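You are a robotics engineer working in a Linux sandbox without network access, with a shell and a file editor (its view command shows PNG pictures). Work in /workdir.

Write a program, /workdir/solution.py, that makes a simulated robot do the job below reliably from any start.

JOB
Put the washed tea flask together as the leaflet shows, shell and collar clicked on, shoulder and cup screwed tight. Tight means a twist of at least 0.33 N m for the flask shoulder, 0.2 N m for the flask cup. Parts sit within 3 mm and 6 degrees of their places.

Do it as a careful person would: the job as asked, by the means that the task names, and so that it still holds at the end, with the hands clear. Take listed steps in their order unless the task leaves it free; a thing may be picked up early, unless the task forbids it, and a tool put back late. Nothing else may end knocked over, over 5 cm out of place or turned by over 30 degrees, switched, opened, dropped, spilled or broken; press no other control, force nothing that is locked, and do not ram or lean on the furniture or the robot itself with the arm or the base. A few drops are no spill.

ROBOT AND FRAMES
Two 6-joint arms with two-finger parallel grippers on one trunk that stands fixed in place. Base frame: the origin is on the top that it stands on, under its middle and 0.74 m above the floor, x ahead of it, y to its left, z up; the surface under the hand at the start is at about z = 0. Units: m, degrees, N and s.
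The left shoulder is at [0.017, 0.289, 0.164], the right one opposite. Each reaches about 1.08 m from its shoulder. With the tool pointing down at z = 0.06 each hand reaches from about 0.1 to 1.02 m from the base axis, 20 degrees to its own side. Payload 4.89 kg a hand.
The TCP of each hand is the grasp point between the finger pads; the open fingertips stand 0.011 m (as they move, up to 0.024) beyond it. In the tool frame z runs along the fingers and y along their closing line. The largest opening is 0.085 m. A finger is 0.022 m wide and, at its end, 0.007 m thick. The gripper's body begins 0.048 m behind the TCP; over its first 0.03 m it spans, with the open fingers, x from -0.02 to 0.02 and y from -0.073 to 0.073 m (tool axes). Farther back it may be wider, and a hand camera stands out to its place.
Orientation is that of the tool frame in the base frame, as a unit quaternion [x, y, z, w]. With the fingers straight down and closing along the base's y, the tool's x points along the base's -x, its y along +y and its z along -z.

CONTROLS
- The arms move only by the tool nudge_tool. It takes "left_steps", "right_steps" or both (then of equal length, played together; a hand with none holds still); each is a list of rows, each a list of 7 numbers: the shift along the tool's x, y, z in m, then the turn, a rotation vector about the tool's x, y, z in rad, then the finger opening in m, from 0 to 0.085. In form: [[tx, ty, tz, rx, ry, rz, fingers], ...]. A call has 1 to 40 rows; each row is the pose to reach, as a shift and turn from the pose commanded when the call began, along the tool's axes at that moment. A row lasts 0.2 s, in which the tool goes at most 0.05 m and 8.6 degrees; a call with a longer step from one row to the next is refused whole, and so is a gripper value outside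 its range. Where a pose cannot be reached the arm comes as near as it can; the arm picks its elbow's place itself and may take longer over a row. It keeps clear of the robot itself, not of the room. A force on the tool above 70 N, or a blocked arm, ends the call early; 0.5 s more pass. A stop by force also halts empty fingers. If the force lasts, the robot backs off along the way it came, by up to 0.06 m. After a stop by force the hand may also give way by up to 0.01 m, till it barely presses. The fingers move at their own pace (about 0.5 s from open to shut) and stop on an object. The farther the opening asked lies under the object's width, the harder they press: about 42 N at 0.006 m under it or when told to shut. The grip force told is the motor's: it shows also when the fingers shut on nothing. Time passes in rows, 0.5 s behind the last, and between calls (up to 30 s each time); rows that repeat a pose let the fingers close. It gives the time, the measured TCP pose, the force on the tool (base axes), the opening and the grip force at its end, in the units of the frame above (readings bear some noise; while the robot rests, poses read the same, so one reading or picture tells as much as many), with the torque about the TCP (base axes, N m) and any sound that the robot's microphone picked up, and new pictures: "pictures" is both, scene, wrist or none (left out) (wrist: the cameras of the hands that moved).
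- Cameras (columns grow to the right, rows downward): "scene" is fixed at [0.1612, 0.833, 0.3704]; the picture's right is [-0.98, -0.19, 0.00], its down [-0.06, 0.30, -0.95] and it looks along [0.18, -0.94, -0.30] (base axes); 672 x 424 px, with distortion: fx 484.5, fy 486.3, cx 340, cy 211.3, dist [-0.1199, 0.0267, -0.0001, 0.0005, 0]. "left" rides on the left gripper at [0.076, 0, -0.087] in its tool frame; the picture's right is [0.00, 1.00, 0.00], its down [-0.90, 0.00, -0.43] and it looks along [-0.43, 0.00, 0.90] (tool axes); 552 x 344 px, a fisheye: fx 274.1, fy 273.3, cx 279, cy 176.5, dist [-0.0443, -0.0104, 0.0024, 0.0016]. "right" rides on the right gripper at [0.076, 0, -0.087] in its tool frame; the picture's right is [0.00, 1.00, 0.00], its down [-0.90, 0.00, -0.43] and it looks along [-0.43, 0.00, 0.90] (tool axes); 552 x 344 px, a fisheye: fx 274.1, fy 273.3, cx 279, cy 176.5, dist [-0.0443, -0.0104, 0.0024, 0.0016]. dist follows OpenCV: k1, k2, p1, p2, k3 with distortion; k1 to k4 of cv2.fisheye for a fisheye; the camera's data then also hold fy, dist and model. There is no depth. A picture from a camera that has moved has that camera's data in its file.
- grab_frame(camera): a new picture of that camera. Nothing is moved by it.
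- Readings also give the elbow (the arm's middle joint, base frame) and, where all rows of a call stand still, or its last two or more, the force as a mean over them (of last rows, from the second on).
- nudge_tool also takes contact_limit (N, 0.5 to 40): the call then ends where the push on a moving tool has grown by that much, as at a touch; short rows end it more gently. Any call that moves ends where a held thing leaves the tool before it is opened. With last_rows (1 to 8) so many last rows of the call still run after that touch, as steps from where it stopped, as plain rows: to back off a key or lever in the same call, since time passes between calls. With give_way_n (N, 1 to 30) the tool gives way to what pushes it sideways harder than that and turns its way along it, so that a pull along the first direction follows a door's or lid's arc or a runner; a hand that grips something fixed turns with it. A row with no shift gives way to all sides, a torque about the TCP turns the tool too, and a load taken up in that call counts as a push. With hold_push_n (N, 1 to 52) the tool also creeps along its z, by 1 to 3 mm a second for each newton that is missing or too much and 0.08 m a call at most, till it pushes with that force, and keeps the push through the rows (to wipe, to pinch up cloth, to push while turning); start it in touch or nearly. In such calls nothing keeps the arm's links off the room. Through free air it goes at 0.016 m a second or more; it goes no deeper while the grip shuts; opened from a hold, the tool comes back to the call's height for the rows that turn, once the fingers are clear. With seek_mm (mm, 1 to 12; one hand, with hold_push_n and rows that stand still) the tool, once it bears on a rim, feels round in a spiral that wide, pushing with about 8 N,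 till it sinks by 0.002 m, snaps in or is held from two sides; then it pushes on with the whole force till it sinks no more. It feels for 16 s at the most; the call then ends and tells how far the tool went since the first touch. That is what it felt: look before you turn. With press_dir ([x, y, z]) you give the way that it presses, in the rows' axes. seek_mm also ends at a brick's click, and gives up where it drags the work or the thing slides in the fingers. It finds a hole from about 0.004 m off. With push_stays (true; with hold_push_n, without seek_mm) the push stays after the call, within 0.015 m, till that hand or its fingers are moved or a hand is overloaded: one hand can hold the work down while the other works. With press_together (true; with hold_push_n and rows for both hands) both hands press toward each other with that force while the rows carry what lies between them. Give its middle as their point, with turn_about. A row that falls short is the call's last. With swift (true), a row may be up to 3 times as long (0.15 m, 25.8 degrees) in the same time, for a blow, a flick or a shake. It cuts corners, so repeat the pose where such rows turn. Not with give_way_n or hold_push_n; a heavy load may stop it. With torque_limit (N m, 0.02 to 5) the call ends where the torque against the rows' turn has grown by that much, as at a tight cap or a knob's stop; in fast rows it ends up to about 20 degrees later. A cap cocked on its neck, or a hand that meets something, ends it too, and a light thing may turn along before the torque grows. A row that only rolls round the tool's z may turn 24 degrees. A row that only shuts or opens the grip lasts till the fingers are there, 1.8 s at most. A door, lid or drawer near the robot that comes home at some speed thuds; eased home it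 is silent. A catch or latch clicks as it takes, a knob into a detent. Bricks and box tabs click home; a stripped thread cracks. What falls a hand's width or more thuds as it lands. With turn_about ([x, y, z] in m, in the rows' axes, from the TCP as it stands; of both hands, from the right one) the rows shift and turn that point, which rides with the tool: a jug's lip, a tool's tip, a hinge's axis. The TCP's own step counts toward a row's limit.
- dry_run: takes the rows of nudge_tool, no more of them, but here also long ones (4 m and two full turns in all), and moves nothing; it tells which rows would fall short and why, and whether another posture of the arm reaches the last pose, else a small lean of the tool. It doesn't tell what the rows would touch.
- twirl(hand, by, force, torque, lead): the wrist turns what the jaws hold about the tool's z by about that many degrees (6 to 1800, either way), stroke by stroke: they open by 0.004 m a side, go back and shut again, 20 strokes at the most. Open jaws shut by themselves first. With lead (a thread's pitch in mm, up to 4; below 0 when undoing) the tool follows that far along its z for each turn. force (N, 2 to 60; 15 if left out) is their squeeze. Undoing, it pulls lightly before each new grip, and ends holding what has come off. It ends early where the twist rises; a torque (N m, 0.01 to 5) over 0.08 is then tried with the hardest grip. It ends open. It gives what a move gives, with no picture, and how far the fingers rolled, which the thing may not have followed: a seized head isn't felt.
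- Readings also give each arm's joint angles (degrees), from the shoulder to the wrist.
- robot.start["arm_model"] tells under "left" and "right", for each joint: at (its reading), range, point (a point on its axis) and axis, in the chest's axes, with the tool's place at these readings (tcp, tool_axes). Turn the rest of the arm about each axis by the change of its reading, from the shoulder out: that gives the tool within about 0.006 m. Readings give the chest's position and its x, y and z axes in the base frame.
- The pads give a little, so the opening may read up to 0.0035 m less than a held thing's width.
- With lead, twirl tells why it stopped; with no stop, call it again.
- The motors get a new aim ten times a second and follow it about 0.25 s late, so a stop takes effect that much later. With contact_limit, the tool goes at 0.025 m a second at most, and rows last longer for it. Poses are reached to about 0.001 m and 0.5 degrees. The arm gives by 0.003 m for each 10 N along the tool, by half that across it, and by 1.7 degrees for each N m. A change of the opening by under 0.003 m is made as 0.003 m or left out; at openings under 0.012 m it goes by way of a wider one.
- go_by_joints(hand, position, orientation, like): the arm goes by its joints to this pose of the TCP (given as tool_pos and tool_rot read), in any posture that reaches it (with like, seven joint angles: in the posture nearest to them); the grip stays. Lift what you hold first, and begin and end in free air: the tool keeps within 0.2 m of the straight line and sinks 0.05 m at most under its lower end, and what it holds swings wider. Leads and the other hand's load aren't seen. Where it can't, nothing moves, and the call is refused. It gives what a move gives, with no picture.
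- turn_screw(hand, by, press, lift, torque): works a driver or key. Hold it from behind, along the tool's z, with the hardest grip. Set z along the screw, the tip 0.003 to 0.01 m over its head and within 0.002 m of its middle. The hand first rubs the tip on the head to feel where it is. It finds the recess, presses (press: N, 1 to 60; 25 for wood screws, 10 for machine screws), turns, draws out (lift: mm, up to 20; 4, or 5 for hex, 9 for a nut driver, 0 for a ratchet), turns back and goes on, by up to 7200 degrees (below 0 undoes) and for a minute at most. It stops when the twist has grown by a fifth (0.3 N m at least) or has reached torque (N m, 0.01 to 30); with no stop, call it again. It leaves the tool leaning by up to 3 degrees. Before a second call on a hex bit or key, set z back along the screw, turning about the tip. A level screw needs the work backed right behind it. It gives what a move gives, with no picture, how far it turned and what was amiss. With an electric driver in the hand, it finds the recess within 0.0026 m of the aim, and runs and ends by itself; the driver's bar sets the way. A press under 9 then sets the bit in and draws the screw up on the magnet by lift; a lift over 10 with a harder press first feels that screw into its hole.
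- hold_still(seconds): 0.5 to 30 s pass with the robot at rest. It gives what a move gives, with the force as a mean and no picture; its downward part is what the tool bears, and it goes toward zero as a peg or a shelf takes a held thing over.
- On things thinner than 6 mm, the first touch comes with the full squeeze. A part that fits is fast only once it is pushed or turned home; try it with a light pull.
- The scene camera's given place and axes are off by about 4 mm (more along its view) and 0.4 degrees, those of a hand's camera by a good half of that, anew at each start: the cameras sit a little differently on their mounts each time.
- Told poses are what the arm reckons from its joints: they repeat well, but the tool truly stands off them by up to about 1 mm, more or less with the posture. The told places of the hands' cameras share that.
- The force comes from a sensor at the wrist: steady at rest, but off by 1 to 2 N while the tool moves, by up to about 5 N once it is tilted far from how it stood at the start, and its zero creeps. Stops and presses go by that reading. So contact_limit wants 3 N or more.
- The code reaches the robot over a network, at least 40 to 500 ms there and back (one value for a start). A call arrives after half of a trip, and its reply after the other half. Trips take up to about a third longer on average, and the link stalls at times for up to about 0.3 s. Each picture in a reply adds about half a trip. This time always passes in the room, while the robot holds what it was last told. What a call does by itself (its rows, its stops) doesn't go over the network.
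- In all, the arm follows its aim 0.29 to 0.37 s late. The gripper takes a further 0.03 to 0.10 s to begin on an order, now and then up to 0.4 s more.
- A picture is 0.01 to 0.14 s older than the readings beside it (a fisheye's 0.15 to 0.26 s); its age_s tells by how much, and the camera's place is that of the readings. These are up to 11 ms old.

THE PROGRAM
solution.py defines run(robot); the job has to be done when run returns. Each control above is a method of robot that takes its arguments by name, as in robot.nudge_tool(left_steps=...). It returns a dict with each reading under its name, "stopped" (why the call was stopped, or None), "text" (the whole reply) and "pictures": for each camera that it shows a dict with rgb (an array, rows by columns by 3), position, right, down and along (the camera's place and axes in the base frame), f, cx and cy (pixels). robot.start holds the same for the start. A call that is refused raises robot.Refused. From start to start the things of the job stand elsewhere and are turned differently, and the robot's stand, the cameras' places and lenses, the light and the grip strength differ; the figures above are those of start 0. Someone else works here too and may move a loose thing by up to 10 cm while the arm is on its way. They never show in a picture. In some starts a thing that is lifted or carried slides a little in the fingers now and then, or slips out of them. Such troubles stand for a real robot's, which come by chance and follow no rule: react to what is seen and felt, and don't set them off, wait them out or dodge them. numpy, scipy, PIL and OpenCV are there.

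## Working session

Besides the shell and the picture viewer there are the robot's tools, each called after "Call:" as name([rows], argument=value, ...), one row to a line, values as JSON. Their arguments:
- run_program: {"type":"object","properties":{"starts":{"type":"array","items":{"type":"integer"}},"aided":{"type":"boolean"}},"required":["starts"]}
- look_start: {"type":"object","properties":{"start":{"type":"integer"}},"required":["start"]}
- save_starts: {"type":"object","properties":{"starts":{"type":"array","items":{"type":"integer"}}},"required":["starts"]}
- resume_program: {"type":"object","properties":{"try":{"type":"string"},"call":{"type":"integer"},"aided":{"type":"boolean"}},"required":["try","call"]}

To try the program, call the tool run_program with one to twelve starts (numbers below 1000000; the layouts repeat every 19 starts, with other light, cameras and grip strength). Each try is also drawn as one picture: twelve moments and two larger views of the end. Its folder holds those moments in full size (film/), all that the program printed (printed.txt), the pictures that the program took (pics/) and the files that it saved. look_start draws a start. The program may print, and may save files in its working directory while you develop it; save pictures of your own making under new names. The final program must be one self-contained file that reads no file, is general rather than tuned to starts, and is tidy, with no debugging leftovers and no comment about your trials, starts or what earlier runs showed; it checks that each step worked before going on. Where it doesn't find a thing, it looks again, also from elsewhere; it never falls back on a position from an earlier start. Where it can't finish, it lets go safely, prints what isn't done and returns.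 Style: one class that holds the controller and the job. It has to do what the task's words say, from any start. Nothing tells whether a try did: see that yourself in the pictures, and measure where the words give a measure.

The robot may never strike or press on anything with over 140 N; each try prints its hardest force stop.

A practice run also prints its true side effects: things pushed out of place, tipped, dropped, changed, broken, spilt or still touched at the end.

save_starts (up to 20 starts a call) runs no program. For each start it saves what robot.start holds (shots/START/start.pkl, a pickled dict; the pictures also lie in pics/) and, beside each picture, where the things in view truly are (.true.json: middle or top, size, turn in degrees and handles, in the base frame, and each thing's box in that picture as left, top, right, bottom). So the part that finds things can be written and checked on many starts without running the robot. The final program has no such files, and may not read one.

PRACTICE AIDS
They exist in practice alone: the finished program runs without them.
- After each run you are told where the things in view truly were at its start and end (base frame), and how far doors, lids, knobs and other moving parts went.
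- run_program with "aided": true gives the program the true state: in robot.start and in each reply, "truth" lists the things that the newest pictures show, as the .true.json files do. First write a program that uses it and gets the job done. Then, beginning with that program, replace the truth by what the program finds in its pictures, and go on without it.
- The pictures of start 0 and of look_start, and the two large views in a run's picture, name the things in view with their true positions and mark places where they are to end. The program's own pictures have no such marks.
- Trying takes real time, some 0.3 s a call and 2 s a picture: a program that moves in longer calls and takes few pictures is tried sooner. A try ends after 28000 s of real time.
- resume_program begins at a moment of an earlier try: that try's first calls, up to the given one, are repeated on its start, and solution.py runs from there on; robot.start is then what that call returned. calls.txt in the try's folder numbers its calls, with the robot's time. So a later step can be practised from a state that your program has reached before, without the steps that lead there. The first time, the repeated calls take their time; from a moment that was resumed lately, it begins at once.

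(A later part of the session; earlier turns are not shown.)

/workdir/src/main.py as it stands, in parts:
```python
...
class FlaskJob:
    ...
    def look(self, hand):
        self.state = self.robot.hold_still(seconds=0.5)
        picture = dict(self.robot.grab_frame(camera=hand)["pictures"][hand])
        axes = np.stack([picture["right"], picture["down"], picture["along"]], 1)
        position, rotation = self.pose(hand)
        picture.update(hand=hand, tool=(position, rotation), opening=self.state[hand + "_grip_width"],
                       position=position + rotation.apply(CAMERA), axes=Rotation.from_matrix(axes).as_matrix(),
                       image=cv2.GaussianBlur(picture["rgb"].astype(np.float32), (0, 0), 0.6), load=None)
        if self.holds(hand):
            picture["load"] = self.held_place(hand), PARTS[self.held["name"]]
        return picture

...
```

Call:
run_program(starts=[500,501,502,503,504,505,506,507,508,509,510,511])

```text
start 500: the program ran to its end; ended at 1140 s after 566 calls; force stops 0; side effects: none; picture: runs/073_start500/film.png
truly, at the start (base frame, m): flask foot middle [0.336, 0.054, 0.01], turned -90.0 degrees; liner pad middle [0.325, 0.189, 0.014], turned -40.0 degrees; flask liner middle [0.472, 0.059, 0.093], turned -87.0 degrees; neck seal middle [0.474, 0.44, 0.01], turned 173.0 degrees; tea strainer middle [0.294, 0.448, 0.035], turned -26.0 degrees; flask cork middle [0.367, 0.309, 0.02], turned -42.0 degrees; flask shell middle [0.462, -0.107, 0.072], turned -136.0 degrees; flask shoulder middle [0.315, -0.09, 0.039], turned -90.0 degrees; pouring collar middle [0.3, -0.205, 0.012], turned -90.0 degrees; flask cup middle [0.431, -0.298, 0.039], turned 121.0 degrees; tea flask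 leaflet middle [0.685, 0.07, 0.133], turned -90.0 degrees; grey draining tray middle [0.4, -0.175, 0.006], turned -90.0 degrees; grey draining tray middle [0.394, 0.311, 0.007], turned -89.0 degrees
truly, at the end (base frame, m): flask foot middle [0.337, 0.056, 0.01], turned -95.0 degrees; flask liner middle [0.337, 0.056, 0.112], turned -96.0 degrees; tea strainer middle [0.337, 0.056, 0.193], turned -35.0 degrees; flask cork middle [0.337, 0.056, 0.223], turned -39.0 degrees; flask shell middle [0.316, 0.057, 0.078], turned 176.0 degrees; flask shoulder middle [0.337, 0.056, 0.17], turned -123.0 degrees; pouring collar middle [0.337, 0.056, 0.202], turned -89.0 degrees; flask cup middle [0.337, 0.056, 0.213], turned -56.0 degrees; grey draining tray middle [0.394, 0.311, 0.007], turned -89.0 degrees; grey draining tray middle [0.4, -0.175, 0.006], turned -90.0 degrees
The shoulder is screwed on with 0.52 N m.
The cup is screwed on with 0.31 N m.
The flask is put together.

start 501: the program ran to its end; ended at 1076 s after 637 calls; force stops 0; side effects: none; picture: runs/073_start501/film.png
truly, at the start (base frame, m): flask foot middle [0.354, -0.024, 0.01], turned -92.0 degrees; liner pad middle [0.27, 0.11, 0.014], turned -79.0 degrees; flask liner middle [0.503, -0.04, 0.093], turned 113.0 degrees; neck seal middle [0.366, 0.346, 0.01], turned -83.0 degrees; tea strainer middle [0.445, 0.338, 0.035], turned 26.0 degrees; flask cork middle [0.323, 0.232, 0.02], turned -42.0 degrees; flask shell middle [0.434, -0.25, 0.072], turned -99.0 degrees; flask shoulder middle [0.305, -0.199, 0.039], turned -99.0 degrees; pouring collar middle [0.273, -0.31, 0.012], turned -99.0 degrees; flask cup middle [0.441, -0.407, 0.039], turned 70.0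 degrees; tea flask leaflet middle [0.69, -0.037, 0.133], turned -90.0 degrees; grey draining tray middle [0.4, 0.215, 0.007], turned -90.0 degrees; grey draining tray middle [0.377, -0.296, 0.006], turned -99.0 degrees
truly, at the end (base frame, m): flask foot middle [0.355, -0.025, 0.01], turned -94.0 degrees; tea strainer middle [0.355, -0.025, 0.193], turned 19.0 degrees; flask cork middle [0.356, -0.025, 0.223], turned -39.0 degrees; flask shell middle [0.334, -0.023, 0.078], turned 176.0 degrees; flask shoulder middle [0.355, -0.025, 0.17], turned -96.0 degrees; pouring collar middle [0.355, -0.025, 0.202], turned -128.0 degrees; flask cup middle [0.355, -0.025, 0.213], turned -103.0 degrees; grey draining tray middle [0.377, -0.296, 0.006], turned -99.0 degrees; grey draining tray middle [0.4, 0.215, 0.007], turned -90.0 degrees; purple towel middle [0.345, 0.638, 0.015], its own corners [[0.396, 0.599, 0.001], [0.367, 0.691, 0.001], [0.263, 0.729, 0.002], [0.305, 0.483, 0.012]], 44% lying open
Trying again because the shoulder is no longer where it was.
The shoulder is screwed on with 0.52 N m.
The cup is screwed on with 0.30 N m.
The flask is put together.

start 502: the program ran to its end; ended at 947 s after 573 calls; force stops 0; side effects: none; picture: runs/073_start502/film.png
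truly, at the start (base frame, m): flask foot middle [0.34, -0.083, 0.01], turned -88.0 degrees; liner pad middle [0.314, 0.036, 0.014], turned 26.0 degrees; flask liner middle [0.415, 0.13, 0.097], turned 125.0 degrees; neck seal middle [0.314, 0.139, 0.01], turned 81.0 degrees; tea strainer middle [0.472, 0.234, 0.035], turned 158.0 degrees; flask cork middle [0.412, 0.257, 0.02], turned -106.0 degrees; flask shell middle [0.432, -0.276, 0.072], turned -87.0 degrees; flask shoulder middle [0.295, -0.253, 0.039], turned -87.0 degrees; pouring collar middle [0.287, -0.368, 0.012], turned -87.0 degrees; flask cup middle [0.397, -0.402, 0.039], turned -48.0 degrees; grey draining tray middle [0.4, 0.165, 0.007], turned -90.0 degrees; tea flask leaflet middle [0.693, -0.076, 0.133], turned -91.0 degrees; grey draining tray middle [0.385, -0.332, 0.006], turned -87.0 degrees
truly, at the end (base frame, m): flask foot middle [0.342, -0.083, 0.01], turned -91.0 degrees; flask liner middle [0.342, -0.084, 0.112], turned 116.0 degrees; tea strainer middle [0.342, -0.083, 0.193], turned 152.0 degrees; flask cork middle [0.343, -0.083, 0.223], turned -110.0 degrees; flask shell middle [0.321, -0.083, 0.078], turned -180.0 degrees; flask shoulder middle [0.342, -0.083, 0.17], turned -87.0 degrees; pouring collar middle [0.342, -0.083, 0.202], turned -100.0 degrees; flask cup middle [0.342, -0.083, 0.213], turned 135.0 degrees; grey draining tray middle [0.385, -0.332, 0.006], turned -87.0 degrees; grey draining tray middle [0.4, 0.165, 0.007], turned -90.0 degrees; purple towel middle [0.345, 0.588, 0.015], its own corners [[0.396, 0.549, 0.001], [0.367, 0.641, 0.001], [0.263, 0.679, 0.002], [0.306, 0.433, 0.012]], 44% lying open
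The shoulder is screwed on with 0.52 N m.
The cup is screwed on with 0.34 N m.
The flask is put together.

start 503: the program ran to its end; ended at 1036 s after 570 calls; force stops 0; side effects: none; picture: runs/073_start503/film.png
truly, at the start (base frame, m): flask foot middle [0.301, 0.031, 0.01], turned -88.0 degrees; liner pad middle [0.34, 0.163, 0.014], turned -165.0 degrees; flask liner middle [0.435, -0.015, 0.093], turned 0.0 degrees; neck seal middle [0.301, 0.306, 0.01], turned -94.0 degrees; tea strainer middle [0.439, 0.25, 0.035], turned 89.0 degrees; flask cork middle [0.339, 0.379, 0.02], turned -99.0 degrees; flask shell middle [0.444, -0.165, 0.072], turned 70.0 degrees; flask shoulder middle [0.267, -0.173, 0.039], turned -90.0 degrees; pouring collar middle [0.252, -0.288, 0.012], turned -90.0 degrees; flask cup middle [0.406, -0.346, 0.039], turned -78.0 degrees; tea flask leaflet middle [0.688, 0.063, 0.133], turned -87.0 degrees; grey draining tray middle [0.352, -0.258, 0.006], turned -90.0 degrees; grey draining tray middle [0.39, 0.268, 0.007], turned -89.0 degrees
truly, at the end (base frame, m): flask foot middle [0.301, 0.034, 0.01], turned -90.0 degrees; flask liner middle [0.3, 0.034, 0.112], turned -5.0 degrees; tea strainer middle [0.301, 0.034, 0.193], turned 85.0 degrees; flask cork middle [0.301, 0.033, 0.223], turned -104.0 degrees; flask shell middle [0.279, 0.034, 0.078], turned -179.0 degrees; flask shoulder middle [0.301, 0.034, 0.17], turned -89.0 degrees; pouring collar middle [0.301, 0.034, 0.202], turned -124.0 degrees; flask cup middle [0.301, 0.034, 0.213], turned 111.0 degrees; grey draining tray middle [0.39, 0.268, 0.007], turned -89.0 degrees; grey draining tray middle [0.352, -0.258, 0.006],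 turned -90.0 degrees
The shoulder is screwed on with 0.51 N m.
The cup is screwed on with 0.34 N m.
The flask is put together.

start 504: the program ran to its end; ended at 1170 s after 577 calls; force stops 0; side effects: none; picture: runs/073_start504/film.png
truly, at the start (base frame, m): flask foot middle [0.318, 0.003, 0.01], turned -79.0 degrees; liner pad middle [0.224, 0.175, 0.014], turned 175.0 degrees; flask liner middle [0.415, 0.144, 0.097], turned -125.0 degrees; neck seal middle [0.329, 0.246, 0.01], turned -52.0 degrees; tea strainer middle [0.369, 0.399, 0.035], turned -132.0 degrees; flask cork middle [0.253, 0.391, 0.02], turned 98.0 degrees; flask shell middle [0.385, -0.183, 0.072], turned 156.0 degrees; flask shoulder middle [0.221, -0.159, 0.039], turned -91.0 degrees; pouring collar middle [0.203, -0.274, 0.012], turned -91.0 degrees; flask cup middle [0.296, -0.354, 0.039], turned -179.0 degrees; grey draining tray middle [0.35, 0.265, 0.007], turned -90.0 degrees; tea flask leaflet middle [0.641, 0.003, 0.133], turned -88.0 degrees; grey draining tray middle [0.304, -0.246, 0.006], turned -91.0 degrees
truly, at the end (base frame, m): flask foot middle [0.32, 0.003, 0.01], turned -78.0 degrees; flask liner middle [0.32, 0.003, 0.112], turned -131.0 degrees; tea strainer middle [0.32, 0.003, 0.193], turned -125.0 degrees; flask cork middle [0.32, 0.004, 0.223], turned 107.0 degrees; flask shell middle [0.299, 0.003, 0.078], turned -179.0 degrees; flask shoulder middle [0.32, 0.003, 0.17], turned -79.0 degrees; pouring collar middle [0.32, 0.003, 0.202], turned -164.0 degrees; flask cup middle [0.32, 0.003, 0.213], turned 11.0 degrees; grey draining tray middle [0.35, 0.265, 0.007], turned -90.0 degrees; grey draining tray middle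 [0.304, -0.246, 0.006], turned -91.0 degrees
The shoulder is screwed on with 0.54 N m.
The cup is screwed on with 0.30 N m.
The flask is put together.

start 505: the program ran to its end; ended at 1075 s after 565 calls; force stops 0; side effects: none; picture: runs/073_start505/film.png
truly, at the start (base frame, m): flask foot middle [0.297, -0.034, 0.01], turned -86.0 degrees; liner pad middle [0.261, 0.085, 0.014], turned 38.0 degrees; flask liner middle [0.47, -0.019, 0.093], turned -167.0 degrees; neck seal middle [0.26, 0.27, 0.01], turned 104.0 degrees; tea strainer middle [0.331, 0.278, 0.035], turned -12.0 degrees; flask cork middle [0.436, 0.22, 0.02], turned 138.0 degrees; flask shell middle [0.428, -0.164, 0.072], turned 98.0 degrees; flask shoulder middle [0.239, -0.206, 0.039], turned -86.0 degrees; pouring collar middle [0.232, -0.322, 0.012], turned -86.0 degrees; flask cup middle [0.357, -0.367, 0.039], turned -77.0 degrees; tea flask leaflet middle [0.644, -0.051, 0.133], turned -90.0 degrees; grey draining tray middle [0.338, 0.207, 0.007], turned -88.0 degrees; grey draining tray middle [0.33, -0.285, 0.006], turned -86.0 degrees
truly, at the end (base frame, m): flask foot middle [0.298, -0.034, 0.01], turned -90.0 degrees; flask liner middle [0.299, -0.035, 0.112], turned -168.0 degrees; tea strainer middle [0.299, -0.035, 0.193], turned -20.0 degrees; flask cork middle [0.299, -0.035, 0.223], turned 137.0 degrees; flask shell middle [0.277, -0.034, 0.078], turned 179.0 degrees; flask shoulder middle [0.298, -0.034, 0.17], turned -87.0 degrees; pouring collar middle [0.298, -0.034, 0.201], turned -102.0 degrees; flask cup middle [0.298, -0.034, 0.213], turned 117.0 degrees; grey draining tray middle [0.33, -0.285, 0.006], turned -86.0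 degrees; grey draining tray middle [0.338, 0.207, 0.007], turned -88.0 degrees
The shoulder is screwed on with 0.56 N m.
The cup is screwed on with 0.31 N m.
The flask is put together.

start 506: the program ran to its end; ended at 1027 s after 568 calls; force stops 0; side effects: none; picture: runs/073_start506/film.png
truly, at the start (base frame, m): flask foot middle [0.36, -0.072, 0.01], turned -95.0 degrees; liner pad middle [0.289, 0.057, 0.014], turned -135.0 degrees; flask liner middle [0.504, -0.072, 0.093], turned -170.0 degrees; neck seal middle [0.342, 0.15, 0.01], turned -90.0 degrees; tea strainer middle [0.357, 0.24, 0.035], turned 35.0 degrees; flask cork middle [0.288, 0.24, 0.02], turned 149.0 degrees; flask shell middle [0.424, -0.287, 0.072], turned -98.0 degrees; flask shoulder middle [0.295, -0.238, 0.039], turned -98.0 degrees; pouring collar middle [0.264, -0.351, 0.012], turned -98.0 degrees; flask cup middle [0.38, -0.45, 0.039], turned 63.0 degrees; tea flask leaflet middle [0.685, -0.08, 0.133], turned -90.0 degrees; grey draining tray middle [0.4, 0.165, 0.007], turned -90.0 degrees; grey draining tray middle [0.368, -0.334, 0.006], turned -98.0 degrees
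truly, at the end (base frame, m): flask foot middle [0.359, -0.073, 0.01], turned -97.0 degrees; flask liner middle [0.359, -0.073, 0.112], turned -166.0 degrees; tea strainer middle [0.36, -0.073, 0.193], turned 35.0 degrees; flask cork middle [0.36, -0.074, 0.223], turned 141.0 degrees; flask shell middle [0.338, -0.072, 0.078], turned 177.0 degrees; flask shoulder middle [0.359, -0.073, 0.17], turned -85.0 degrees; pouring collar middle [0.359, -0.073, 0.201], turned -119.0 degrees; flask cup middle [0.359, -0.073, 0.213], turned -104.0 degrees; grey draining tray middle [0.368, -0.334, 0.006], turned -98.0 degrees; grey draining tray middle [0.4, 0.165, 0.007], turned -90.0 degrees; purple towel middle [0.345, 0.588, 0.015], its own corners [[0.396, 0.549, 0.001], [0.367, 0.641, 0.001], [0.263, 0.679, 0.002], [0.306, 0.433, 0.012]], 44% lying open
The shoulder is screwed on with 0.56 N m.
The cup is screwed on with 0.32 N m.
The flask is put together.

start 507: the program ran to its end; ended at 1021 s after 588 calls; force stops 0; side effects: none; picture: runs/073_start507/film.png
truly, at the start (base frame, m): flask foot middle [0.295, 0.02, 0.01], turned -90.0 degrees; liner pad middle [0.26, 0.165, 0.014], turned -90.0 degrees; flask liner middle [0.35, 0.146, 0.097], turned -109.0 degrees; neck seal middle [0.378, 0.342, 0.01], turned 112.0 degrees; tea strainer middle [0.296, 0.33, 0.035], turned 25.0 degrees; flask cork middle [0.341, 0.27, 0.02], turned 1.0 degrees; flask shell middle [0.4, -0.171, 0.072], turned -90.0 degrees; flask shoulder middle [0.265, -0.14, 0.039], turned -90.0 degrees; pouring collar middle [0.25, -0.255, 0.012], turned -90.0 degrees; flask cup middle [0.325, -0.347, 0.039], turned -112.0 degrees; tea flask leaflet middle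 [0.647, 0.019, 0.133], turned -89.0 degrees; grey draining tray middle [0.35, -0.225, 0.006], turned -90.0 degrees; grey draining tray middle [0.35, 0.265, 0.007], turned -90.0 degrees
truly, at the end (base frame, m): flask foot middle [0.297, 0.018, 0.01], turned -95.0 degrees; flask liner middle [0.297, 0.018, 0.112], turned -115.0 degrees; tea strainer middle [0.297, 0.018, 0.193], turned 29.0 degrees; flask cork middle [0.297, 0.017, 0.223], turned -3.0 degrees; flask shell middle [0.276, 0.021, 0.078], turned 172.0 degrees; flask shoulder middle [0.297, 0.018, 0.17], turned -80.0 degrees; pouring collar middle [0.297, 0.018, 0.202], turned -75.0 degrees; flask cup middle [0.297, 0.018, 0.213], turned 74.0 degrees; grey draining tray middle [0.35, 0.265, 0.007], turned -90.0 degrees; grey draining tray middle [0.35, -0.225, 0.006], turned -90.0 degrees
The shoulder is screwed on with 0.52 N m.
Trying again because the collar did not click.
The cup is screwed on with 0.32 N m.
The flask is put together.

start 508: the program ran to its end; ended at 1140 s after 641 calls; force stops 0; side effects: none; picture: runs/073_start508/film.png
truly, at the start (base frame, m): flask foot middle [0.345, 0.063, 0.01], turned -64.0 degrees; liner pad middle [0.296, 0.223, 0.014], turned 47.0 degrees; flask liner middle [0.481, 0.196, 0.097], turned 163.0 degrees; neck seal middle [0.386, 0.331, 0.01], turned 66.0 degrees; tea strainer middle [0.439, 0.416, 0.035], turned -172.0 degrees; flask cork middle [0.302, 0.453, 0.02], turned -85.0 degrees; flask shell middle [0.406, -0.138, 0.072], turned 110.0 degrees; flask shoulder middle [0.27, -0.115, 0.039], turned -95.0 degrees; pouring collar middle [0.246, -0.228, 0.012], turned -95.0 degrees; flask cup middle [0.436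, -0.293, 0.039], turned -95.0 degrees; tea flask leaflet middle [0.684, 0.068, 0.133], turned -91.0 degrees; grey draining tray middle [0.4, 0.315, 0.007], turned -90.0 degrees; grey draining tray middle [0.348, -0.207, 0.006], turned -95.0 degrees
truly, at the end (base frame, m): flask foot middle [0.347, 0.062, 0.01], turned -69.0 degrees; flask liner middle [0.348, 0.062, 0.112], turned 159.0 degrees; tea strainer middle [0.347, 0.062, 0.193], turned -173.0 degrees; flask cork middle [0.347, 0.063, 0.223], turned -80.0 degrees; flask shell middle [0.326, 0.064, 0.078], turned 174.0 degrees; flask shoulder middle [0.347, 0.062, 0.17], turned -101.0 degrees; pouring collar middle [0.347, 0.062, 0.202], turned -98.0 degrees; flask cup middle [0.347, 0.062, 0.213], turned 88.0 degrees; grey draining tray middle [0.4, 0.315, 0.007], turned -90.0 degrees; grey draining tray middle [0.348, -0.207, 0.006], turned -95.0 degrees
Trying again because the pad is no longer where it was.
The shoulder is screwed on with 0.54 N m.
The cup is screwed on with 0.32 N m.
The flask is put together.

start 509: the program ran to its end; ended at 989 s after 572 calls; force stops 0; side effects: none; picture: runs/073_start509/film.png
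truly, at the start (base frame, m): flask foot middle [0.304, -0.085, 0.01], turned 8.0 degrees; liner pad middle [0.31, 0.065, 0.014], turned -90.0 degrees; flask liner middle [0.409, 0.038, 0.097], turned -4.0 degrees; neck seal middle [0.394, 0.285, 0.01], turned 27.0 degrees; tea strainer middle [0.46, 0.256, 0.035], turned -23.0 degrees; flask cork middle [0.503, 0.182, 0.02], turned -58.0 degrees; flask shell middle [0.409, -0.312, 0.072], turned -91.0 degrees; flask shoulder middle [0.275, -0.279, 0.039], turned -91.0 degrees; pouring collar middle [0.258, -0.393, 0.012], turned -91.0 degrees; flask cup middle [0.373, -0.436, 0.039], turned 50.0 degrees; tea flask leaflet middle [0.686, -0.101, 0.133], turned -90.0 degrees; grey draining tray middle [0.4, 0.165, 0.007], turned -90.0 degrees; grey draining tray middle [0.358, -0.365, 0.006], turned -91.0 degrees
truly, at the end (base frame, m): flask foot middle [0.304, -0.084, 0.01], turned 6.0 degrees; flask liner middle [0.304, -0.083, 0.112], turned -4.0 degrees; tea strainer middle [0.305, -0.083, 0.193], turned -18.0 degrees; flask cork middle [0.304, -0.084, 0.223], turned -60.0 degrees; flask shell middle [0.283, -0.082, 0.078], turned 175.0 degrees; flask shoulder middle [0.304, -0.084, 0.17], turned -88.0 degrees; pouring collar middle [0.304, -0.084, 0.202], turned -101.0 degrees; flask cup middle [0.304, -0.084, 0.213], turned -121.0 degrees; grey draining tray middle [0.358, -0.365, 0.006], turned -91.0 degrees; grey draining tray middle [0.4, 0.165, 0.007], turned -90.0 degrees; purple towel middle [0.345, 0.588, 0.015], its own corners [[0.396, 0.549, 0.001], [0.368, 0.641, 0.001], [0.264, 0.679, 0.002], [0.306, 0.432, 0.012]], 44% lying open
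The shoulder is screwed on with 0.53 N m.
The cup is screwed on with 0.32 N m.
The flask is put together.

start 510: the program ran to its end; ended at 940 s after 578 calls; force stops 0; side effects: none; picture: runs/073_start510/film.png
truly, at the start (base frame, m): flask foot middle [0.361, 0.03, 0.01], turned -93.0 degrees; liner pad middle [0.272, 0.174, 0.014], turned -90.0 degrees; flask liner middle [0.489, 0.008, 0.093], turned 167.0 degrees; neck seal middle [0.306, 0.396, 0.01], turned 20.0 degrees; tea strainer middle [0.312, 0.254, 0.035], turned -136.0 degrees; flask cork middle [0.497, 0.254, 0.02], turned -8.0 degrees; flask shell middle [0.415, -0.181, 0.072], turned 142.0 degrees; flask shoulder middle [0.266, -0.145, 0.039], turned -96.0 degrees; pouring collar middle [0.239, -0.258, 0.012], turned -96.0 degrees; flask cup middle [0.408, -0.358, 0.039], turned -175.0 degrees; tea flask leaflet middle [0.686, 0.046, 0.133], turned -89.0 degrees; grey draining tray middle [0.4, 0.265, 0.007], turned -90.0 degrees; grey draining tray middle [0.341, -0.238, 0.006], turned -96.0 degrees
truly, at the end (base frame, m): flask foot middle [0.363, 0.032, 0.01], turned -88.0 degrees; flask liner middle [0.362, 0.032, 0.112], turned 171.0 degrees; tea strainer middle [0.363, 0.033, 0.193], turned -129.0 degrees; flask cork middle [0.363, 0.033, 0.223], turned 2.0 degrees; flask shell middle [0.342, 0.029, 0.078], turned -173.0 degrees; flask shoulder middle [0.363, 0.032, 0.17], turned -74.0 degrees; pouring collar middle [0.363, 0.032, 0.202], turned -135.0 degrees; flask cup middle [0.363, 0.032, 0.213], turned 19.0 degrees; grey draining tray middle [0.4, 0.265, 0.007], turned -90.0 degrees; grey draining tray middle [0.341, -0.238, 0.006],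 turned -96.0 degrees
The shoulder is screwed on with 0.50 N m.
The cup is screwed on with 0.35 N m.
The flask is put together.

start 511: the program ran to its end; ended at 1016 s after 569 calls; force stops 0; side effects: none; picture: runs/073_start511/film.png
truly, at the start (base frame, m): flask foot middle [0.389, -0.094, 0.01], turned -93.0 degrees; liner pad middle [0.343, 0.072, 0.014], turned 89.0 degrees; flask liner middle [0.505, 0.044, 0.097], turned -58.0 degrees; neck seal middle [0.375, 0.296, 0.01], turned 174.0 degrees; tea strainer middle [0.44, 0.261, 0.035], turned -111.0 degrees; flask cork middle [0.489, 0.173, 0.02], turned 178.0 degrees; flask shell middle [0.458, -0.257, 0.072], turned -136.0 degrees; flask shoulder middle [0.298, -0.246, 0.039], turned -92.0 degrees; pouring collar middle [0.278, -0.36, 0.012], turned -92.0 degrees; flask cup middle [0.425, -0.416, 0.039], turned 44.0 degrees; tea flask leaflet middle [0.685, -0.139, 0.133], turned -90.0 degrees; grey draining tray middle [0.38, -0.334, 0.006], turned -92.0 degrees; grey draining tray middle [0.4, 0.165, 0.007], turned -90.0 degrees
truly, at the end (base frame, m): flask foot middle [0.391, -0.094, 0.01], turned -98.0 degrees; flask liner middle [0.391, -0.093, 0.112], turned -67.0 degrees; tea strainer middle [0.392, -0.093, 0.193], turned -121.0 degrees; flask cork middle [0.391, -0.093, 0.223], turned 175.0 degrees; flask shell middle [0.37, -0.092, 0.078], turned 175.0 degrees; flask shoulder middle [0.391, -0.094, 0.17], turned -111.0 degrees; pouring collar middle [0.391, -0.094, 0.202], turned -110.0 degrees; flask cup middle [0.391, -0.094, 0.213], turned -133.0 degrees; grey draining tray middle [0.38, -0.334, 0.006], turned -92.0 degrees; grey draining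 tray middle [0.4, 0.165, 0.007], turned -90.0 degrees; purple towel middle [0.345, 0.588, 0.015], its own corners [[0.396, 0.549, 0.001], [0.367, 0.641, 0.001], [0.263, 0.679, 0.002], [0.306, 0.433, 0.012]], 44% lying open
The shoulder is screwed on with 0.51 N m.
The cup is screwed on with 0.31 N m.
The flask is put together.
```

View /workdir/runs/073_start507/film.png

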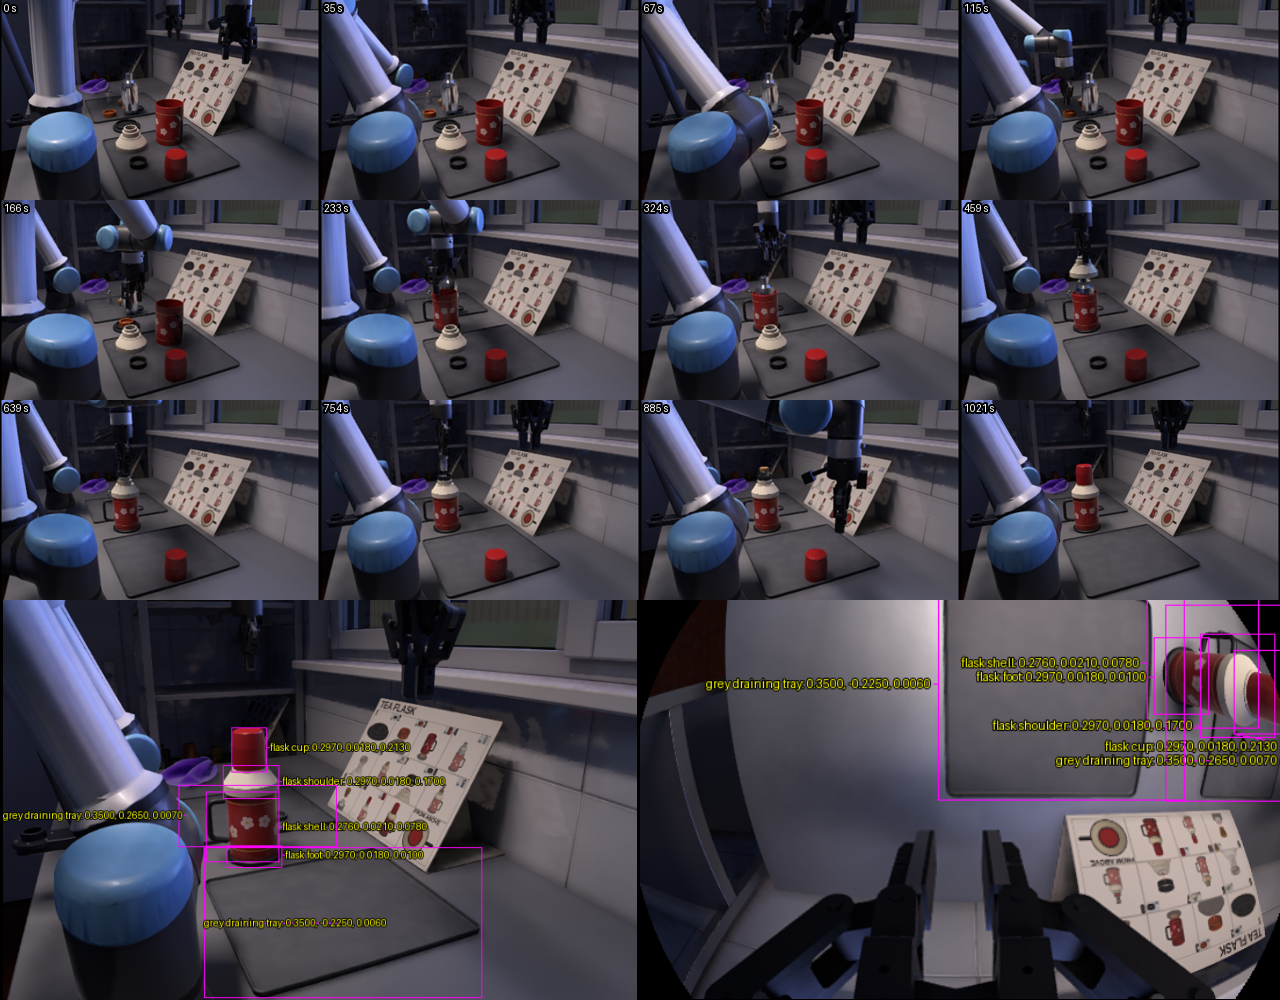

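```bash
cd /workdir && cp solution.py src/final_v5.py && ls runs/073_start507 && grep -n -i -E "heard|click|snap|pop" runs/073_start507/calls.txt | head -20; sed -n 1,5p runs/073_start507/calls.txt
```

```text
calls.txt
film
film.png
pics
printed.txt
solution.py
1 1.1 s nudge_tool
2 2.5 s nudge_tool
3 5.5 s nudge_tool
4 8.2 s nudge_tool
5 10.4 s nudge_tool
```

```bash
cd /workdir && cat mk.sh && cat src/aid.py && cat dev/xb.py && cat dev/x9.py && grep -n "self.note" src/main.py && grep -l "slipped out\|fingertips" runs/*/printed.txt | while read f; do echo "$f: $(grep -h 'slipped out\|fingertips\|Stopped\|put together' $f | cut -c1-110 | tr '\n' '|')"; done; grep -l "did not click" runs/*/printed.txt
```

```text
#!/bin/sh
# build a practice solution: main + logging wrapper (+ optional experiment)
cd /workdir; cat src/main.py src/aid.py "$@" > solution.py; python -m py_compile solution.py


import pickle, sys, time
T0 = time.time()
class Aided(FlaskJob):
    truth = {}
    n = 0
    calls = 0
    limit = 1100
    def resume(s, folder, call):
        s.__dict__.update(pickle.load(open(f'/workdir/runs/{folder}/state_{call}.pkl', 'rb')))
        s.n = 100; return s
    log = None
    def note(s, text, loud=False):
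        if s.log is None: s.log = open('log.txt', 'w')
        s.log.write(f"[{s.state['time_s']}] {text}\n"); s.log.flush()
        if loud or text.startswith(('TROUBLE', 'MOVED', 'SLID', 'DONE')): print(f"[{s.state['time_s']}] {text}"[:200])
    def nudge(s, hand, rows, **limits):
        try:
            return super().nudge(hand, rows, **limits)
        finally:
            stopped = s.state['stopped']
            heard = [l for l in s.state['text'].splitlines() if l.startswith('heard') or 'out of reach' in l]
            if heard or (stopped and 'as much as was asked' not in stopped):
                s.note(f"   {hand} {heard} {stopped and stopped[:70]} at {s.state[hand+'_tool_pos']} w {s.state[hand+'_grip_width']} gf {s.state[hand+'_grip_force']}")
    def __init__(s, robot):
        super().__init__(robot)
        outer = s
        class Tap:
            def __getattr__(t, k):
                f = getattr(robot, k)
                if not callable(f) or k == "Refused": return f
                def g(**a):
                    outer.calls += 1
                    if outer.calls > outer.limit or time.time() - T0 > 5000: raise SystemExit('WATCHDOG')
                    outer.rep = f(**a)
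                    if 'pop' in ' '.join(l for l in outer.rep['text'].splitlines() if l.startswith('heard')): print('POP in', k, outer.built[-1])
                    return outer.rep
                return g
        s.robot = Tap()
    def look(s, hand):
        pic = super().look(hand)
        tag = sys._getframe(1).f_code.co_name + '_' + str(sys._getframe(1).f_locals.get('name', s.held['name'] if s.held else ''))
        tr = s.rep.get('truth', [])
        for t in tr:
            k = t['name'].split()[-1]
            if k in PARTS and k in s.truth and k not in s.built and k in s.places and np.linalg.norm(np.subtract(t['centre'], s.truth[k]['centre'])) > 0.003 or k == 'foot' and k in s.truth and np.linalg.norm(np.subtract(t['centre'], s.truth[k]['centre'])) > 0.003:
                s.note(f"MOVED {k} {s.truth[k]['centre']} -> {t['centre']} tilt {t['tilt']} ({tag})")
            s.truth[k] = t
        s.n += 1
        d = dict(s.rep['pictures'][hand]); d['truth'] = tr; d['cam'] = hand; d['tag'] = tag; d['time'] = s.state['time_s']
        d['pos'] = s.state[hand+'_tool_pos']; d['rot'] = s.state[hand+'_tool_rot']; d['w'] = s.state[hand+'_grip_width']
        d['built'] = list(s.built); d['held'] = s.held and dict(s.held, axes=s.held['axes'].as_quat(), picture=None)
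        d['places'] = dict(s.places); d['mount'] = s.mounts[hand]; d['doubt'] = s.doubts[hand]; d['load'] = pic['load']
        d['rgb'] = cv2.imencode('.png', pic['rgb'])[1]
        pickle.dump(d, open(f'shot_{s.n:03d}_{tag}.pkl', 'wb'))
        s.note(f"shot {s.n} {tag}")
        return pic
    def true(s, n):
        t = s.truth[n]; c = np.array([*t['centre'][:2], t['foot_top_z'][0]])
        if n == 'shell':
            c = c - 0.021 * s.circle(np.radians(t['yaw']))
        return c
    def survey(s, names):
        super().survey(names)
        if s.truth:
            s.note('survey errors ' + ' '.join(f"{n} {np.round((s.places[n]-s.true(n))/MM,1)}" for n in names) + f" handle {s.wrap(s.handle - s.truth['shell']['yaw']):.0f}")
    def locate(s, hand, name, *a):
        super().locate(hand, name, *a)
        if s.truth:
            s.note(f"locate error {hand} {name} {np.round((s.places[name]-s.true(name))/MM,1)} mount {np.round(s.mounts[hand]*1e3,1)}")
    def report_held(s):
        if s.truth:
            hand = s.held['hand']; n = s.held['name']; p, r = s.pose(hand)
            b = r.inv().apply(s.true(n) - p)
            s.note(f"held {n} true-believed {np.round((b-s.held['bottom'])*1e3,1)} tilt {s.truth[n]['tilt']} w {s.state[hand+'_grip_width']} gf {s.state[hand+'_grip_force']}")
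    def see_grip(s, hand, w):
        super().see_grip(hand, w); s.report_held()
    def see_slide(s, picture):
        super().see_slide(picture); s.report_held()
        d = np.linalg.norm(s.held['bottom'] - s.held['gripped'])
        if d > 0.002: s.note(f"SLID {s.held['name']} {d*1e3:.1f}")
    def start_afresh(s):
        s.look(s.hand)
        if s.truth: s.note('TRUTH ' + ' '.join(f"{n} {t['centre']} tilt {t['tilt']}" for n, t in s.truth.items() if n == list(PARTS)[len(s.built)]), True)
        s.note(f"afresh call {s.calls}"); s.keep()
        super().start_afresh()
    def keep(s):
        pickle.dump({k: v for k, v in s.__dict__.items() if k not in ('robot', 'log', 'rep')} | {'truth': s.truth}, open(f'state_{s.calls}.pkl', 'wb'))
    def fit_part(s, name):
        s.note(f"===== {name} call {s.calls}"); s.keep()
        super().fit_part(name)

def run(robot):
    Aided(robot).run()

def setup(robot, folder, call, h='right'):
    s = Aided(robot).resume(folder, call); s.state = robot.start; s.note = lambda *a: None
    s.opening[h] = robot.start[h + '_grip_width']
    def tell(tag):
        st = s.state
        print(tag, st[h+'_tool_pos'], 'w', st[h+'_grip_width'], st[h+'_grip_force'], 'F', st.get(h+'_mean force', st[h+'_ft_force']), 'T', st[h+'_torque'], [l for l in st['text'].splitlines() if l.startswith('heard')], (st['stopped'] or '')[:30])
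    def truth():
        s.look(h)
        print(*[(n, s.truth[n]['foot_top_z'][0], s.truth[n]['tilt']) for n in ('foot', 'pad', 'liner', 'seal', 'shell', 'shoulder', 'collar') if n in s.truth])
    return s, h, tell, truth

# the whole job, then a pull on the cup
def run(robot):
    s = Aided(robot); s.run()
    if 'cup' not in s.built: return
    h = s.hand; rot = s.downward(s.heading(h, s.places['foot']))
    pos = s.grip_pose('cup', s.places['foot'] + 0.178 * UP, rot)
    s.grip(h, 0.08); s.travel(h, pos + 0.06 * UP, rot); s.reach_round(h, 'cup', pos[2]); idle = s.push(h)
    s.grip(h, 0.0); s.shift(h, 0.008 * UP, step=0.002); s.look(h)
    print('pull', round(s.push(h) - idle, 1), *[(n, s.truth[n]['foot_top_z'][0]) for n in ('foot', 'shell', 'shoulder', 'cup') if n in s.truth])
    s.shift(h, -0.008 * UP, step=0.002); s.grip(h, 0.08); s.shift(h, 0.08 * UP); s.park(h)
458:            self.note(f"{name} stops {1000 * (self.held_height(hand) - rest):.1f} mm over its rest, off {np.round((self.held_place(hand) - self.places['foot'])[:2] / MM, 1)}")
483:        self.note(f"{name} pressed with {self.push(hand):.1f} N, {1000 * height:.1f} mm over its seat, clicked {self.clicked}")
517:        self.note(f"{name} ran: twist {twist:.2f} yaw {self.yaw(hand, *self.pose(hand)) - heading:.1f} z {1000 * self.pose(hand)[0][2]:.1f} {stopped}")
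527:            self.note(f"{name} twist {self.state[hand + '_torque'][2] - zero:.2f} yaw {self.yaw(hand, *self.pose(hand)) - heading:.1f} at {np.round(1000 * self.pose(hand)[0], 1)} push {self.push(hand):.1f}")
609:                self.note(f"TROUBLE {trouble}")
883:            self.note(f"candidate {name} {place} views {len(steep)}")
892:            self.note(f"   fitted {place} {np.sqrt(vote * support):.2f}")
952:        self.note(f"offset {name} {np.round((place - self.places[name]) / MM, 1)} support {support:.2f}")
974:            self.note(f"located {name} support {[round(float(f[0]), 2) for f in fits]} by {np.round((place - self.places[name]) / MM, 1)}")
991:            self.note(f"in hand flat {held['name']} {np.round(rotation.inv().apply(place - self.held_place(hand)) / MM, 1)} support {support:.2f}")
1017:        self.note(f"slide {self.held['name']} {np.round(best / MM, 1)} merit {merit.max():.2f} from {merit[15 * 42 + 6]:.2f}")
runs/028_start123/printed.txt:     raise RuntimeError(f"the {name} slipped out of the fingers")|RuntimeError: the liner slipped out of the fingers|        print(f"Stopped because {trouble}. Not fitted: {', '.join(to_do)}.")|
runs/040_start127/printed.txt: [200.2] TROUBLE the shell slipped out of the fingers|Stopped because the shell is nowhere to be seen. Not fitted: shell, liner, seal, shoulder, collar, strainer, c|
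runs/040_start130/printed.txt: [818.2] TROUBLE the strainer slipped out of the fingers|
runs/040_start136/printed.txt: [493.9] TROUBLE the seal slipped out of the fingers|[731.1] TROUBLE the seal slipped out of the fingers|[849.5] TROUBLE the seal slipped out of the fingers|Stopped because the seal slipped out of the fingers. Not fitted: seal, shoulder, collar, strainer, cork, cup.|
runs/046_start136/printed.txt: [286.4] TROUBLE the liner slipped out of the fingers|The flask is put together.|
runs/047_start131/printed.txt: [623.0] TROUBLE the seal slipped out of the fingers|Trying again because the seal slipped out of the fingers.|[1088.6] TROUBLE the shoulder slipped out of the fingers|Trying again because the shoulder slipped out of the fingers.|The flask is put together.|
runs/048_start139/printed.txt: Trying again because the pad slipped out of the fingers.|The flask is put together.|
runs/051_start14/printed.txt: [0 0 0] [-1  0  0] [0 0 0] [0 0 0] [0 0 0] [-1  1  0] [-1  0  0] the seal has slid to the fingertips|
runs/051_start3/printed.txt: [-1 -2  0] [0 0 0] the seal slipped out of the fingers|
runs/070_start167/printed.txt: [384.0] TROUBLE the seal slipped out of the fingers|Trying again because the seal slipped out of the fingers.|
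runs/070_start170/printed.txt: [197.2] TROUBLE the shell slipped out of the fingers|Trying again because the shell slipped out of the fingers.|The flask is put together.|
runs/072_start178/printed.txt: [451.1] TROUBLE the shoulder slipped out of the fingers|Trying again because the shoulder slipped out of the fingers.|The flask is put together.|
runs/072_start179/printed.txt: [368.5] TROUBLE the liner slipped out of the fingers|Trying again because the liner slipped out of the fingers.|Stopped because the liner is nowhere to be seen. Not fitted: liner, seal, shoulder, collar, strainer, cork, cu|
runs/073_start507/printed.txt
```

```bash
cd /workdir && ./mk.sh dev/x9.py && echo built
```

```text
built
```

Call:
run_program(starts=[507], aided=true)

```text
start 507: the program ran to its end; ended at 1146 s after 648 calls; force stops 0; side effects: none; picture: runs/074_start507/film.png
truly, at the start (base frame, m): flask foot middle [0.295, 0.02, 0.01], turned -90.0 degrees; liner pad middle [0.26, 0.165, 0.014], turned -90.0 degrees; flask liner middle [0.35, 0.146, 0.097], turned -109.0 degrees; neck seal middle [0.378, 0.342, 0.01], turned 112.0 degrees; tea strainer middle [0.296, 0.33, 0.035], turned 25.0 degrees; flask cork middle [0.341, 0.27, 0.02], turned 1.0 degrees; flask shell middle [0.4, -0.171, 0.072], turned -90.0 degrees; flask shoulder middle [0.265, -0.14, 0.039], turned -90.0 degrees; pouring collar middle [0.25, -0.255, 0.012], turned -90.0 degrees; flask cup middle [0.325, -0.347, 0.039], turned -112.0 degrees; tea flask leaflet middle [0.647, 0.019, 0.133], turned -89.0 degrees; grey draining tray middle [0.35, -0.225, 0.006], turned -90.0 degrees; grey draining tray middle [0.35, 0.265, 0.007], turned -90.0 degrees
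truly, at the end (base frame, m): flask foot middle [0.296, 0.017, 0.01], turned -93.0 degrees; flask liner middle [0.296, 0.017, 0.112], turned -113.0 degrees; tea strainer middle [0.296, 0.017, 0.193], turned 30.0 degrees; flask cork middle [0.296, 0.016, 0.223], turned -16.0 degrees; flask shell middle [0.275, 0.019, 0.078], turned 175.0 degrees; flask shoulder middle [0.296, 0.017, 0.17], turned -78.0 degrees; pouring collar middle [0.296, 0.017, 0.202], turned -73.0 degrees; flask cup middle [0.296, 0.017, 0.213], turned 67.0 degrees; grey draining tray middle [0.35, 0.265, 0.007], turned -90.0 degrees; grey draining tray middle [0.35, -0.225, 0.006], turned -90.0 degrees
[126.5] TROUBLE the pad slipped out of the fingers
Trying again because the pad slipped out of the fingers.
[127.6] TRUTH pad [0.26, 0.174, 0.014] tilt 0
[339.3] SLID shell 7.2
The shoulder is screwed on with 0.54 N m.
The cup is screwed on with 0.35 N m.
The flask is put together.
[1136.5] MOVED foot [0.296, 0.017, 0.01] -> [0.296, 0.017, 0.014] tilt 0 (run_)
pull -6.2 ('foot', 0.005) ('shell', 0.015) ('shoulder', 0.14) ('cup', 0.183)
```

```bash
cd /workdir && awk '$2>585 && $2<745 {printf "%s %s %s | ", $1,$2,$4}' runs/073_start507/calls.txt | sed 's/nudge_tool/N/g; s/hold_still/H/g; s/grab_frame/G/g; s/dry_run/D/g'; echo; grep -h "collar pressed\|collar stops" runs/07[024]_start*/log.txt
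```

```text
333 585.4 N | 334 586.5 H | 335 586.6 G | 336 586.8 D | 337 587.0 D | 338 592.1 N | 339 593.3 H | 340 593.4 G | 341 594.1 D | 342 598.9 N | 343 600.2 H | 344 600.3 G | 345 600.5 D | 346 607.0 N | 347 608.2 H | 348 608.3 G | 349 608.9 D | 350 610.3 N | 351 614.9 N | 352 616.1 N | 353 617.2 N | 354 618.4 N | 355 619.5 H | 356 619.6 G | 357 622.0 N | 358 624.1 N | 359 625.2 H | 360 625.3 G | 361 627.0 N | 362 632.9 N | 363 634.0 H | 364 634.1 G | 365 636.4 N | 366 637.5 H | 367 637.6 G | 368 639.2 N | 369 640.4 N | 370 641.5 N | 371 644.3 N | 372 645.7 N | 373 647.3 N | 374 648.7 N | 375 649.9 N | 376 651.0 N | 377 652.2 N | 378 653.4 N | 379 655.9 N | 380 659.5 N | 381 661.9 N | 382 663.1 N | 383 664.7 N | 384 668.9 N | 385 669.0 D | 386 672.6 N | 387 673.7 H | 388 673.8 G | 389 674.0 D | 390 680.8 N | 391 681.9 H | 392 682.0 G | 393 683.7 N | 394 685.1 N | 395 686.2 N | 396 687.4 N | 397 688.5 N | 398 691.2 N | 399 694.7 N | 400 695.9 N | 401 697.5 N | 402 703.1 N | 403 703.2 D | 404 706.6 N | 405 707.7 H | 406 707.8 G | 407 708.0 D | 408 708.1 D | 409 714.5 N | 410 715.6 H | 411 715.7 G | 412 716.4 D | 413 720.4 N | 414 721.5 H | 415 721.6 G | 416 721.8 D | 417 721.9 D | 418 726.7 N | 419 727.8 H | 420 727.9 G | 421 728.5 D | 422 729.9 N | 423 732.5 N | 424 733.6 N | 425 734.8 N | 426 735.9 N | 427 737.0 H | 428 737.2 G | 429 739.8 N | 430 741.8 N | 431 742.9 H | 432 743.0 G | 433 744.7 N | 
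[651.5] collar stops -0.2 mm over its rest, off [0.5 0. ]
[667.0] collar pressed with 25.0 N, -1.1 mm over its seat, clicked True
[890.3] collar stops -0.1 mm over its rest, off [-0.2  0.6]
[908.1] collar pressed with 24.4 N, 0.2 mm over its seat, clicked True
[680.9] collar stops -0.5 mm over its rest, off [-0.3 -0.1]
[696.7] collar pressed with 24.3 N, 0.1 mm over its seat, clicked True
[681.7] collar stops -0.6 mm over its rest, off [-0.3  0.2]
[699.1] collar pressed with 24.1 N, -1.0 mm over its seat, clicked True
[711.1] collar stops -0.3 mm over its rest, off [0.2 0.4]
[727.7] collar pressed with 23.0 N, -1.0 mm over its seat, clicked True
[680.8] collar stops -0.2 mm over its rest, off [-0.1  0.1]
[696.5] collar pressed with 23.6 N, -0.3 mm over its seat, clicked True
[712.5] collar stops -0.3 mm over its rest, off [0.5 0. ]
[729.0] collar pressed with 22.8 N, -0.8 mm over its seat, clicked True
[631.7] collar stops 0.1 mm over its rest, off [ 0.2 -0.1]
[647.2] collar pressed with 23.8 N, -0.8 mm over its seat, clicked True
[739.8] collar stops 7.5 mm over its rest, off [ 0.6 -0.7]
[749.5] collar stops -0.4 mm over its rest, off [ 1.2 -0.8]
[765.4] collar pressed with 22.0 N, -0.7 mm over its seat, clicked True
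[702.6] collar stops -0.6 mm over its rest, off [ 0.6 -0.1]
[719.6] collar pressed with 23.7 N, -0.7 mm over its seat, clicked True
[786.0] collar stops -0.3 mm over its rest, off [-0.   0.2]
[803.9] collar pressed with 25.1 N, -0.7 mm over its seat, clicked True
[648.0] collar stops 10.4 mm over its rest, off [-0.3  0.4]
[657.6] collar stops 2.0 mm over its rest, off [0.7 0.7]
[672.5] collar pressed with 21.3 N, -0.8 mm over its seat, clicked True
[696.7] collar stops -0.8 mm over its rest, off [-0.4 -0. ]
[713.6] collar pressed with 23.8 N, -0.6 mm over its seat, clicked True
[716.3] collar stops 0.2 mm over its rest, off [0.4 0.8]
[733.2] collar pressed with 23.3 N, -0.7 mm over its seat, clicked True
[794.5] collar stops -0.9 mm over its rest, off [-0.2  0.2]
[812.2] collar pressed with 25.8 N, -0.7 mm over its seat, clicked True
[651.6] collar stops -0.5 mm over its rest, off [-0.4  0.5]
[666.7] collar pressed with 24.3 N, -0.2 mm over its seat, clicked True
[615.0] collar stops -0.7 mm over its rest, off [ 0.1 -0.2]
[629.3] collar pressed with 23.6 N, -0.7 mm over its seat, clicked True
[626.4] collar stops -0.4 mm over its rest, off [0.  0.1]
[639.7] collar pressed with 22.1 N, -0.1 mm over its seat, clicked True
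[767.5] collar stops -0.6 mm over its rest, off [0.2 0.1]
[782.6] collar pressed with 22.9 N, -1.3 mm over its seat, clicked True
[738.9] collar stops -0.4 mm over its rest, off [0.4 0.1]
[755.4] collar pressed with 24.2 N, -0.7 mm over its seat, clicked True
[755.5] collar stops -0.3 mm over its rest, off [ 0.4 -0.2]
[769.8] collar pressed with 24.9 N, -1.1 mm over its seat, clicked True
[648.1] collar stops -0.3 mm over its rest, off [0.1 0.2]
[663.3] collar pressed with 24.5 N, -0.1 mm over its seat, clicked True
[778.0] collar stops -0.6 mm over its rest, off [-0.  -0.1]
[793.1] collar pressed with 23.4 N, -0.5 mm over its seat, clicked True
```

```bash
cd /workdir && cat > solution.py <<'E'
def run(robot):
    s = robot.start
    print(s['text'][:900])
    p = robot.grab_frame(camera='right')
    for t in p.get('truth', []):
        if t['name'].split()[-1] in ('collar', 'shoulder', 'foot'): print(t['name'], t['centre'], t['foot_top_z'], t['tilt'])
E
```

```text
(no output)
```

Call:
resume_program(try="073_start507", call=379, aided=true)

```text
start 507: the program ran to its end; ended at 656 s after 1 calls; force stops 0; side effects: teaflask collar is still touched; picture: runs/075_start507/film.png
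truly, at the start (base frame, m): flask foot middle [0.295, 0.02, 0.01], turned -90.0 degrees; liner pad middle [0.26, 0.165, 0.014], turned -90.0 degrees; flask liner middle [0.35, 0.146, 0.097], turned -109.0 degrees; neck seal middle [0.378, 0.342, 0.01], turned 112.0 degrees; tea strainer middle [0.296, 0.33, 0.035], turned 25.0 degrees; flask cork middle [0.341, 0.27, 0.02], turned 1.0 degrees; flask shell middle [0.4, -0.171, 0.072], turned -90.0 degrees; flask shoulder middle [0.265, -0.14, 0.039], turned -90.0 degrees; pouring collar middle [0.25, -0.255, 0.012], turned -90.0 degrees; flask cup middle [0.325, -0.347, 0.039], turned -112.0 degrees; tea flask leaflet middle [0.647, 0.019, 0.133], turned -89.0 degrees; grey draining tray middle [0.35, -0.225, 0.006], turned -90.0 degrees; grey draining tray middle [0.35, 0.265, 0.007], turned -90.0 degrees
truly, at the end (base frame, m): flask foot middle [0.296, 0.019, 0.01], turned -93.0 degrees; liner pad middle [0.296, 0.019, 0.02], turned -102.0 degrees; flask liner middle [0.296, 0.019, 0.112], turned -114.0 degrees; neck seal middle [0.296, 0.019, 0.183], turned 119.0 degrees; tea strainer middle [0.296, 0.33, 0.035], turned 25.0 degrees; flask cork middle [0.341, 0.27, 0.02], turned 1.0 degrees; flask shell middle [0.275, 0.022, 0.078], turned 174.0 degrees; flask shoulder middle [0.296, 0.019, 0.17], turned -78.0 degrees; pouring collar middle [0.296, 0.019, 0.203], turned -71.0 degrees; flask cup middle [0.325, -0.347, 0.039], turned -112.0 degrees; grey draining tray middle [0.35, 0.265, 0.007], turned -90.0 degrees; grey draining tray middle [0.35, -0.225, 0.006], turned -90.0 degrees; tea flask leaflet middle [0.647, 0.019, 0.133], turned -89.0 degrees
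time_s: 655.9
left_tool_pos: [0.3995, 0.3597, 0.3612]
left_tool_rot: [0.0, 1.0, 0.0, -0.001]
left_ft_force: [0.7, -0.2, -0.5]
left_torque: [0.03, 0.07, 0.01]
left_grip_width: 0.0355
left_grip_force: 0.0
left_joint angles: [-12.8, -23.7, 0.0, 106.3, 82.6, 90.0, -12.7]
left_elbow: [-0.105, 0.3762, 0.5532]
right_tool_pos: [0.2966, 0.0199, 0.233]
right_tool_rot: [0.0, 1.0, 0.003, -0.002]
right_ft_force: [-0.3, -0.4, 0.9]
right_torque: [0.05, -0.05, 0.01]
right_grip_width: 0.0428
right_grip_force: 0.3
right_joint angles: [46.0, 0.7, 0.0, 106.2, 107.0, 89.6, 46.0]
right_elbow: [0.0592, -0.4109, 0.589]
right joints allow a turn about the tool's z of: [120.0, -220.0]
chest position: [0.0001, 0.0001, 0.164]
chest axes: [[1.0, 0.0, 0.0], [0.0, 1.0, 0.0], [0.0, 0.0, 1.0]]
stopped in row 10 (right hand): the force on the tool changed by as much as was asked; the commanded pose now lies on the row's 
flask foot [0.296, 0.019, 0.01] [0.0, 0.019] 0
flask shoulder [0.296, 0.019, 0.17] [0.135, 0.204] 0
pouring collar [0.296, 0.019, 0.203] [0.195, 0.211] 0
```

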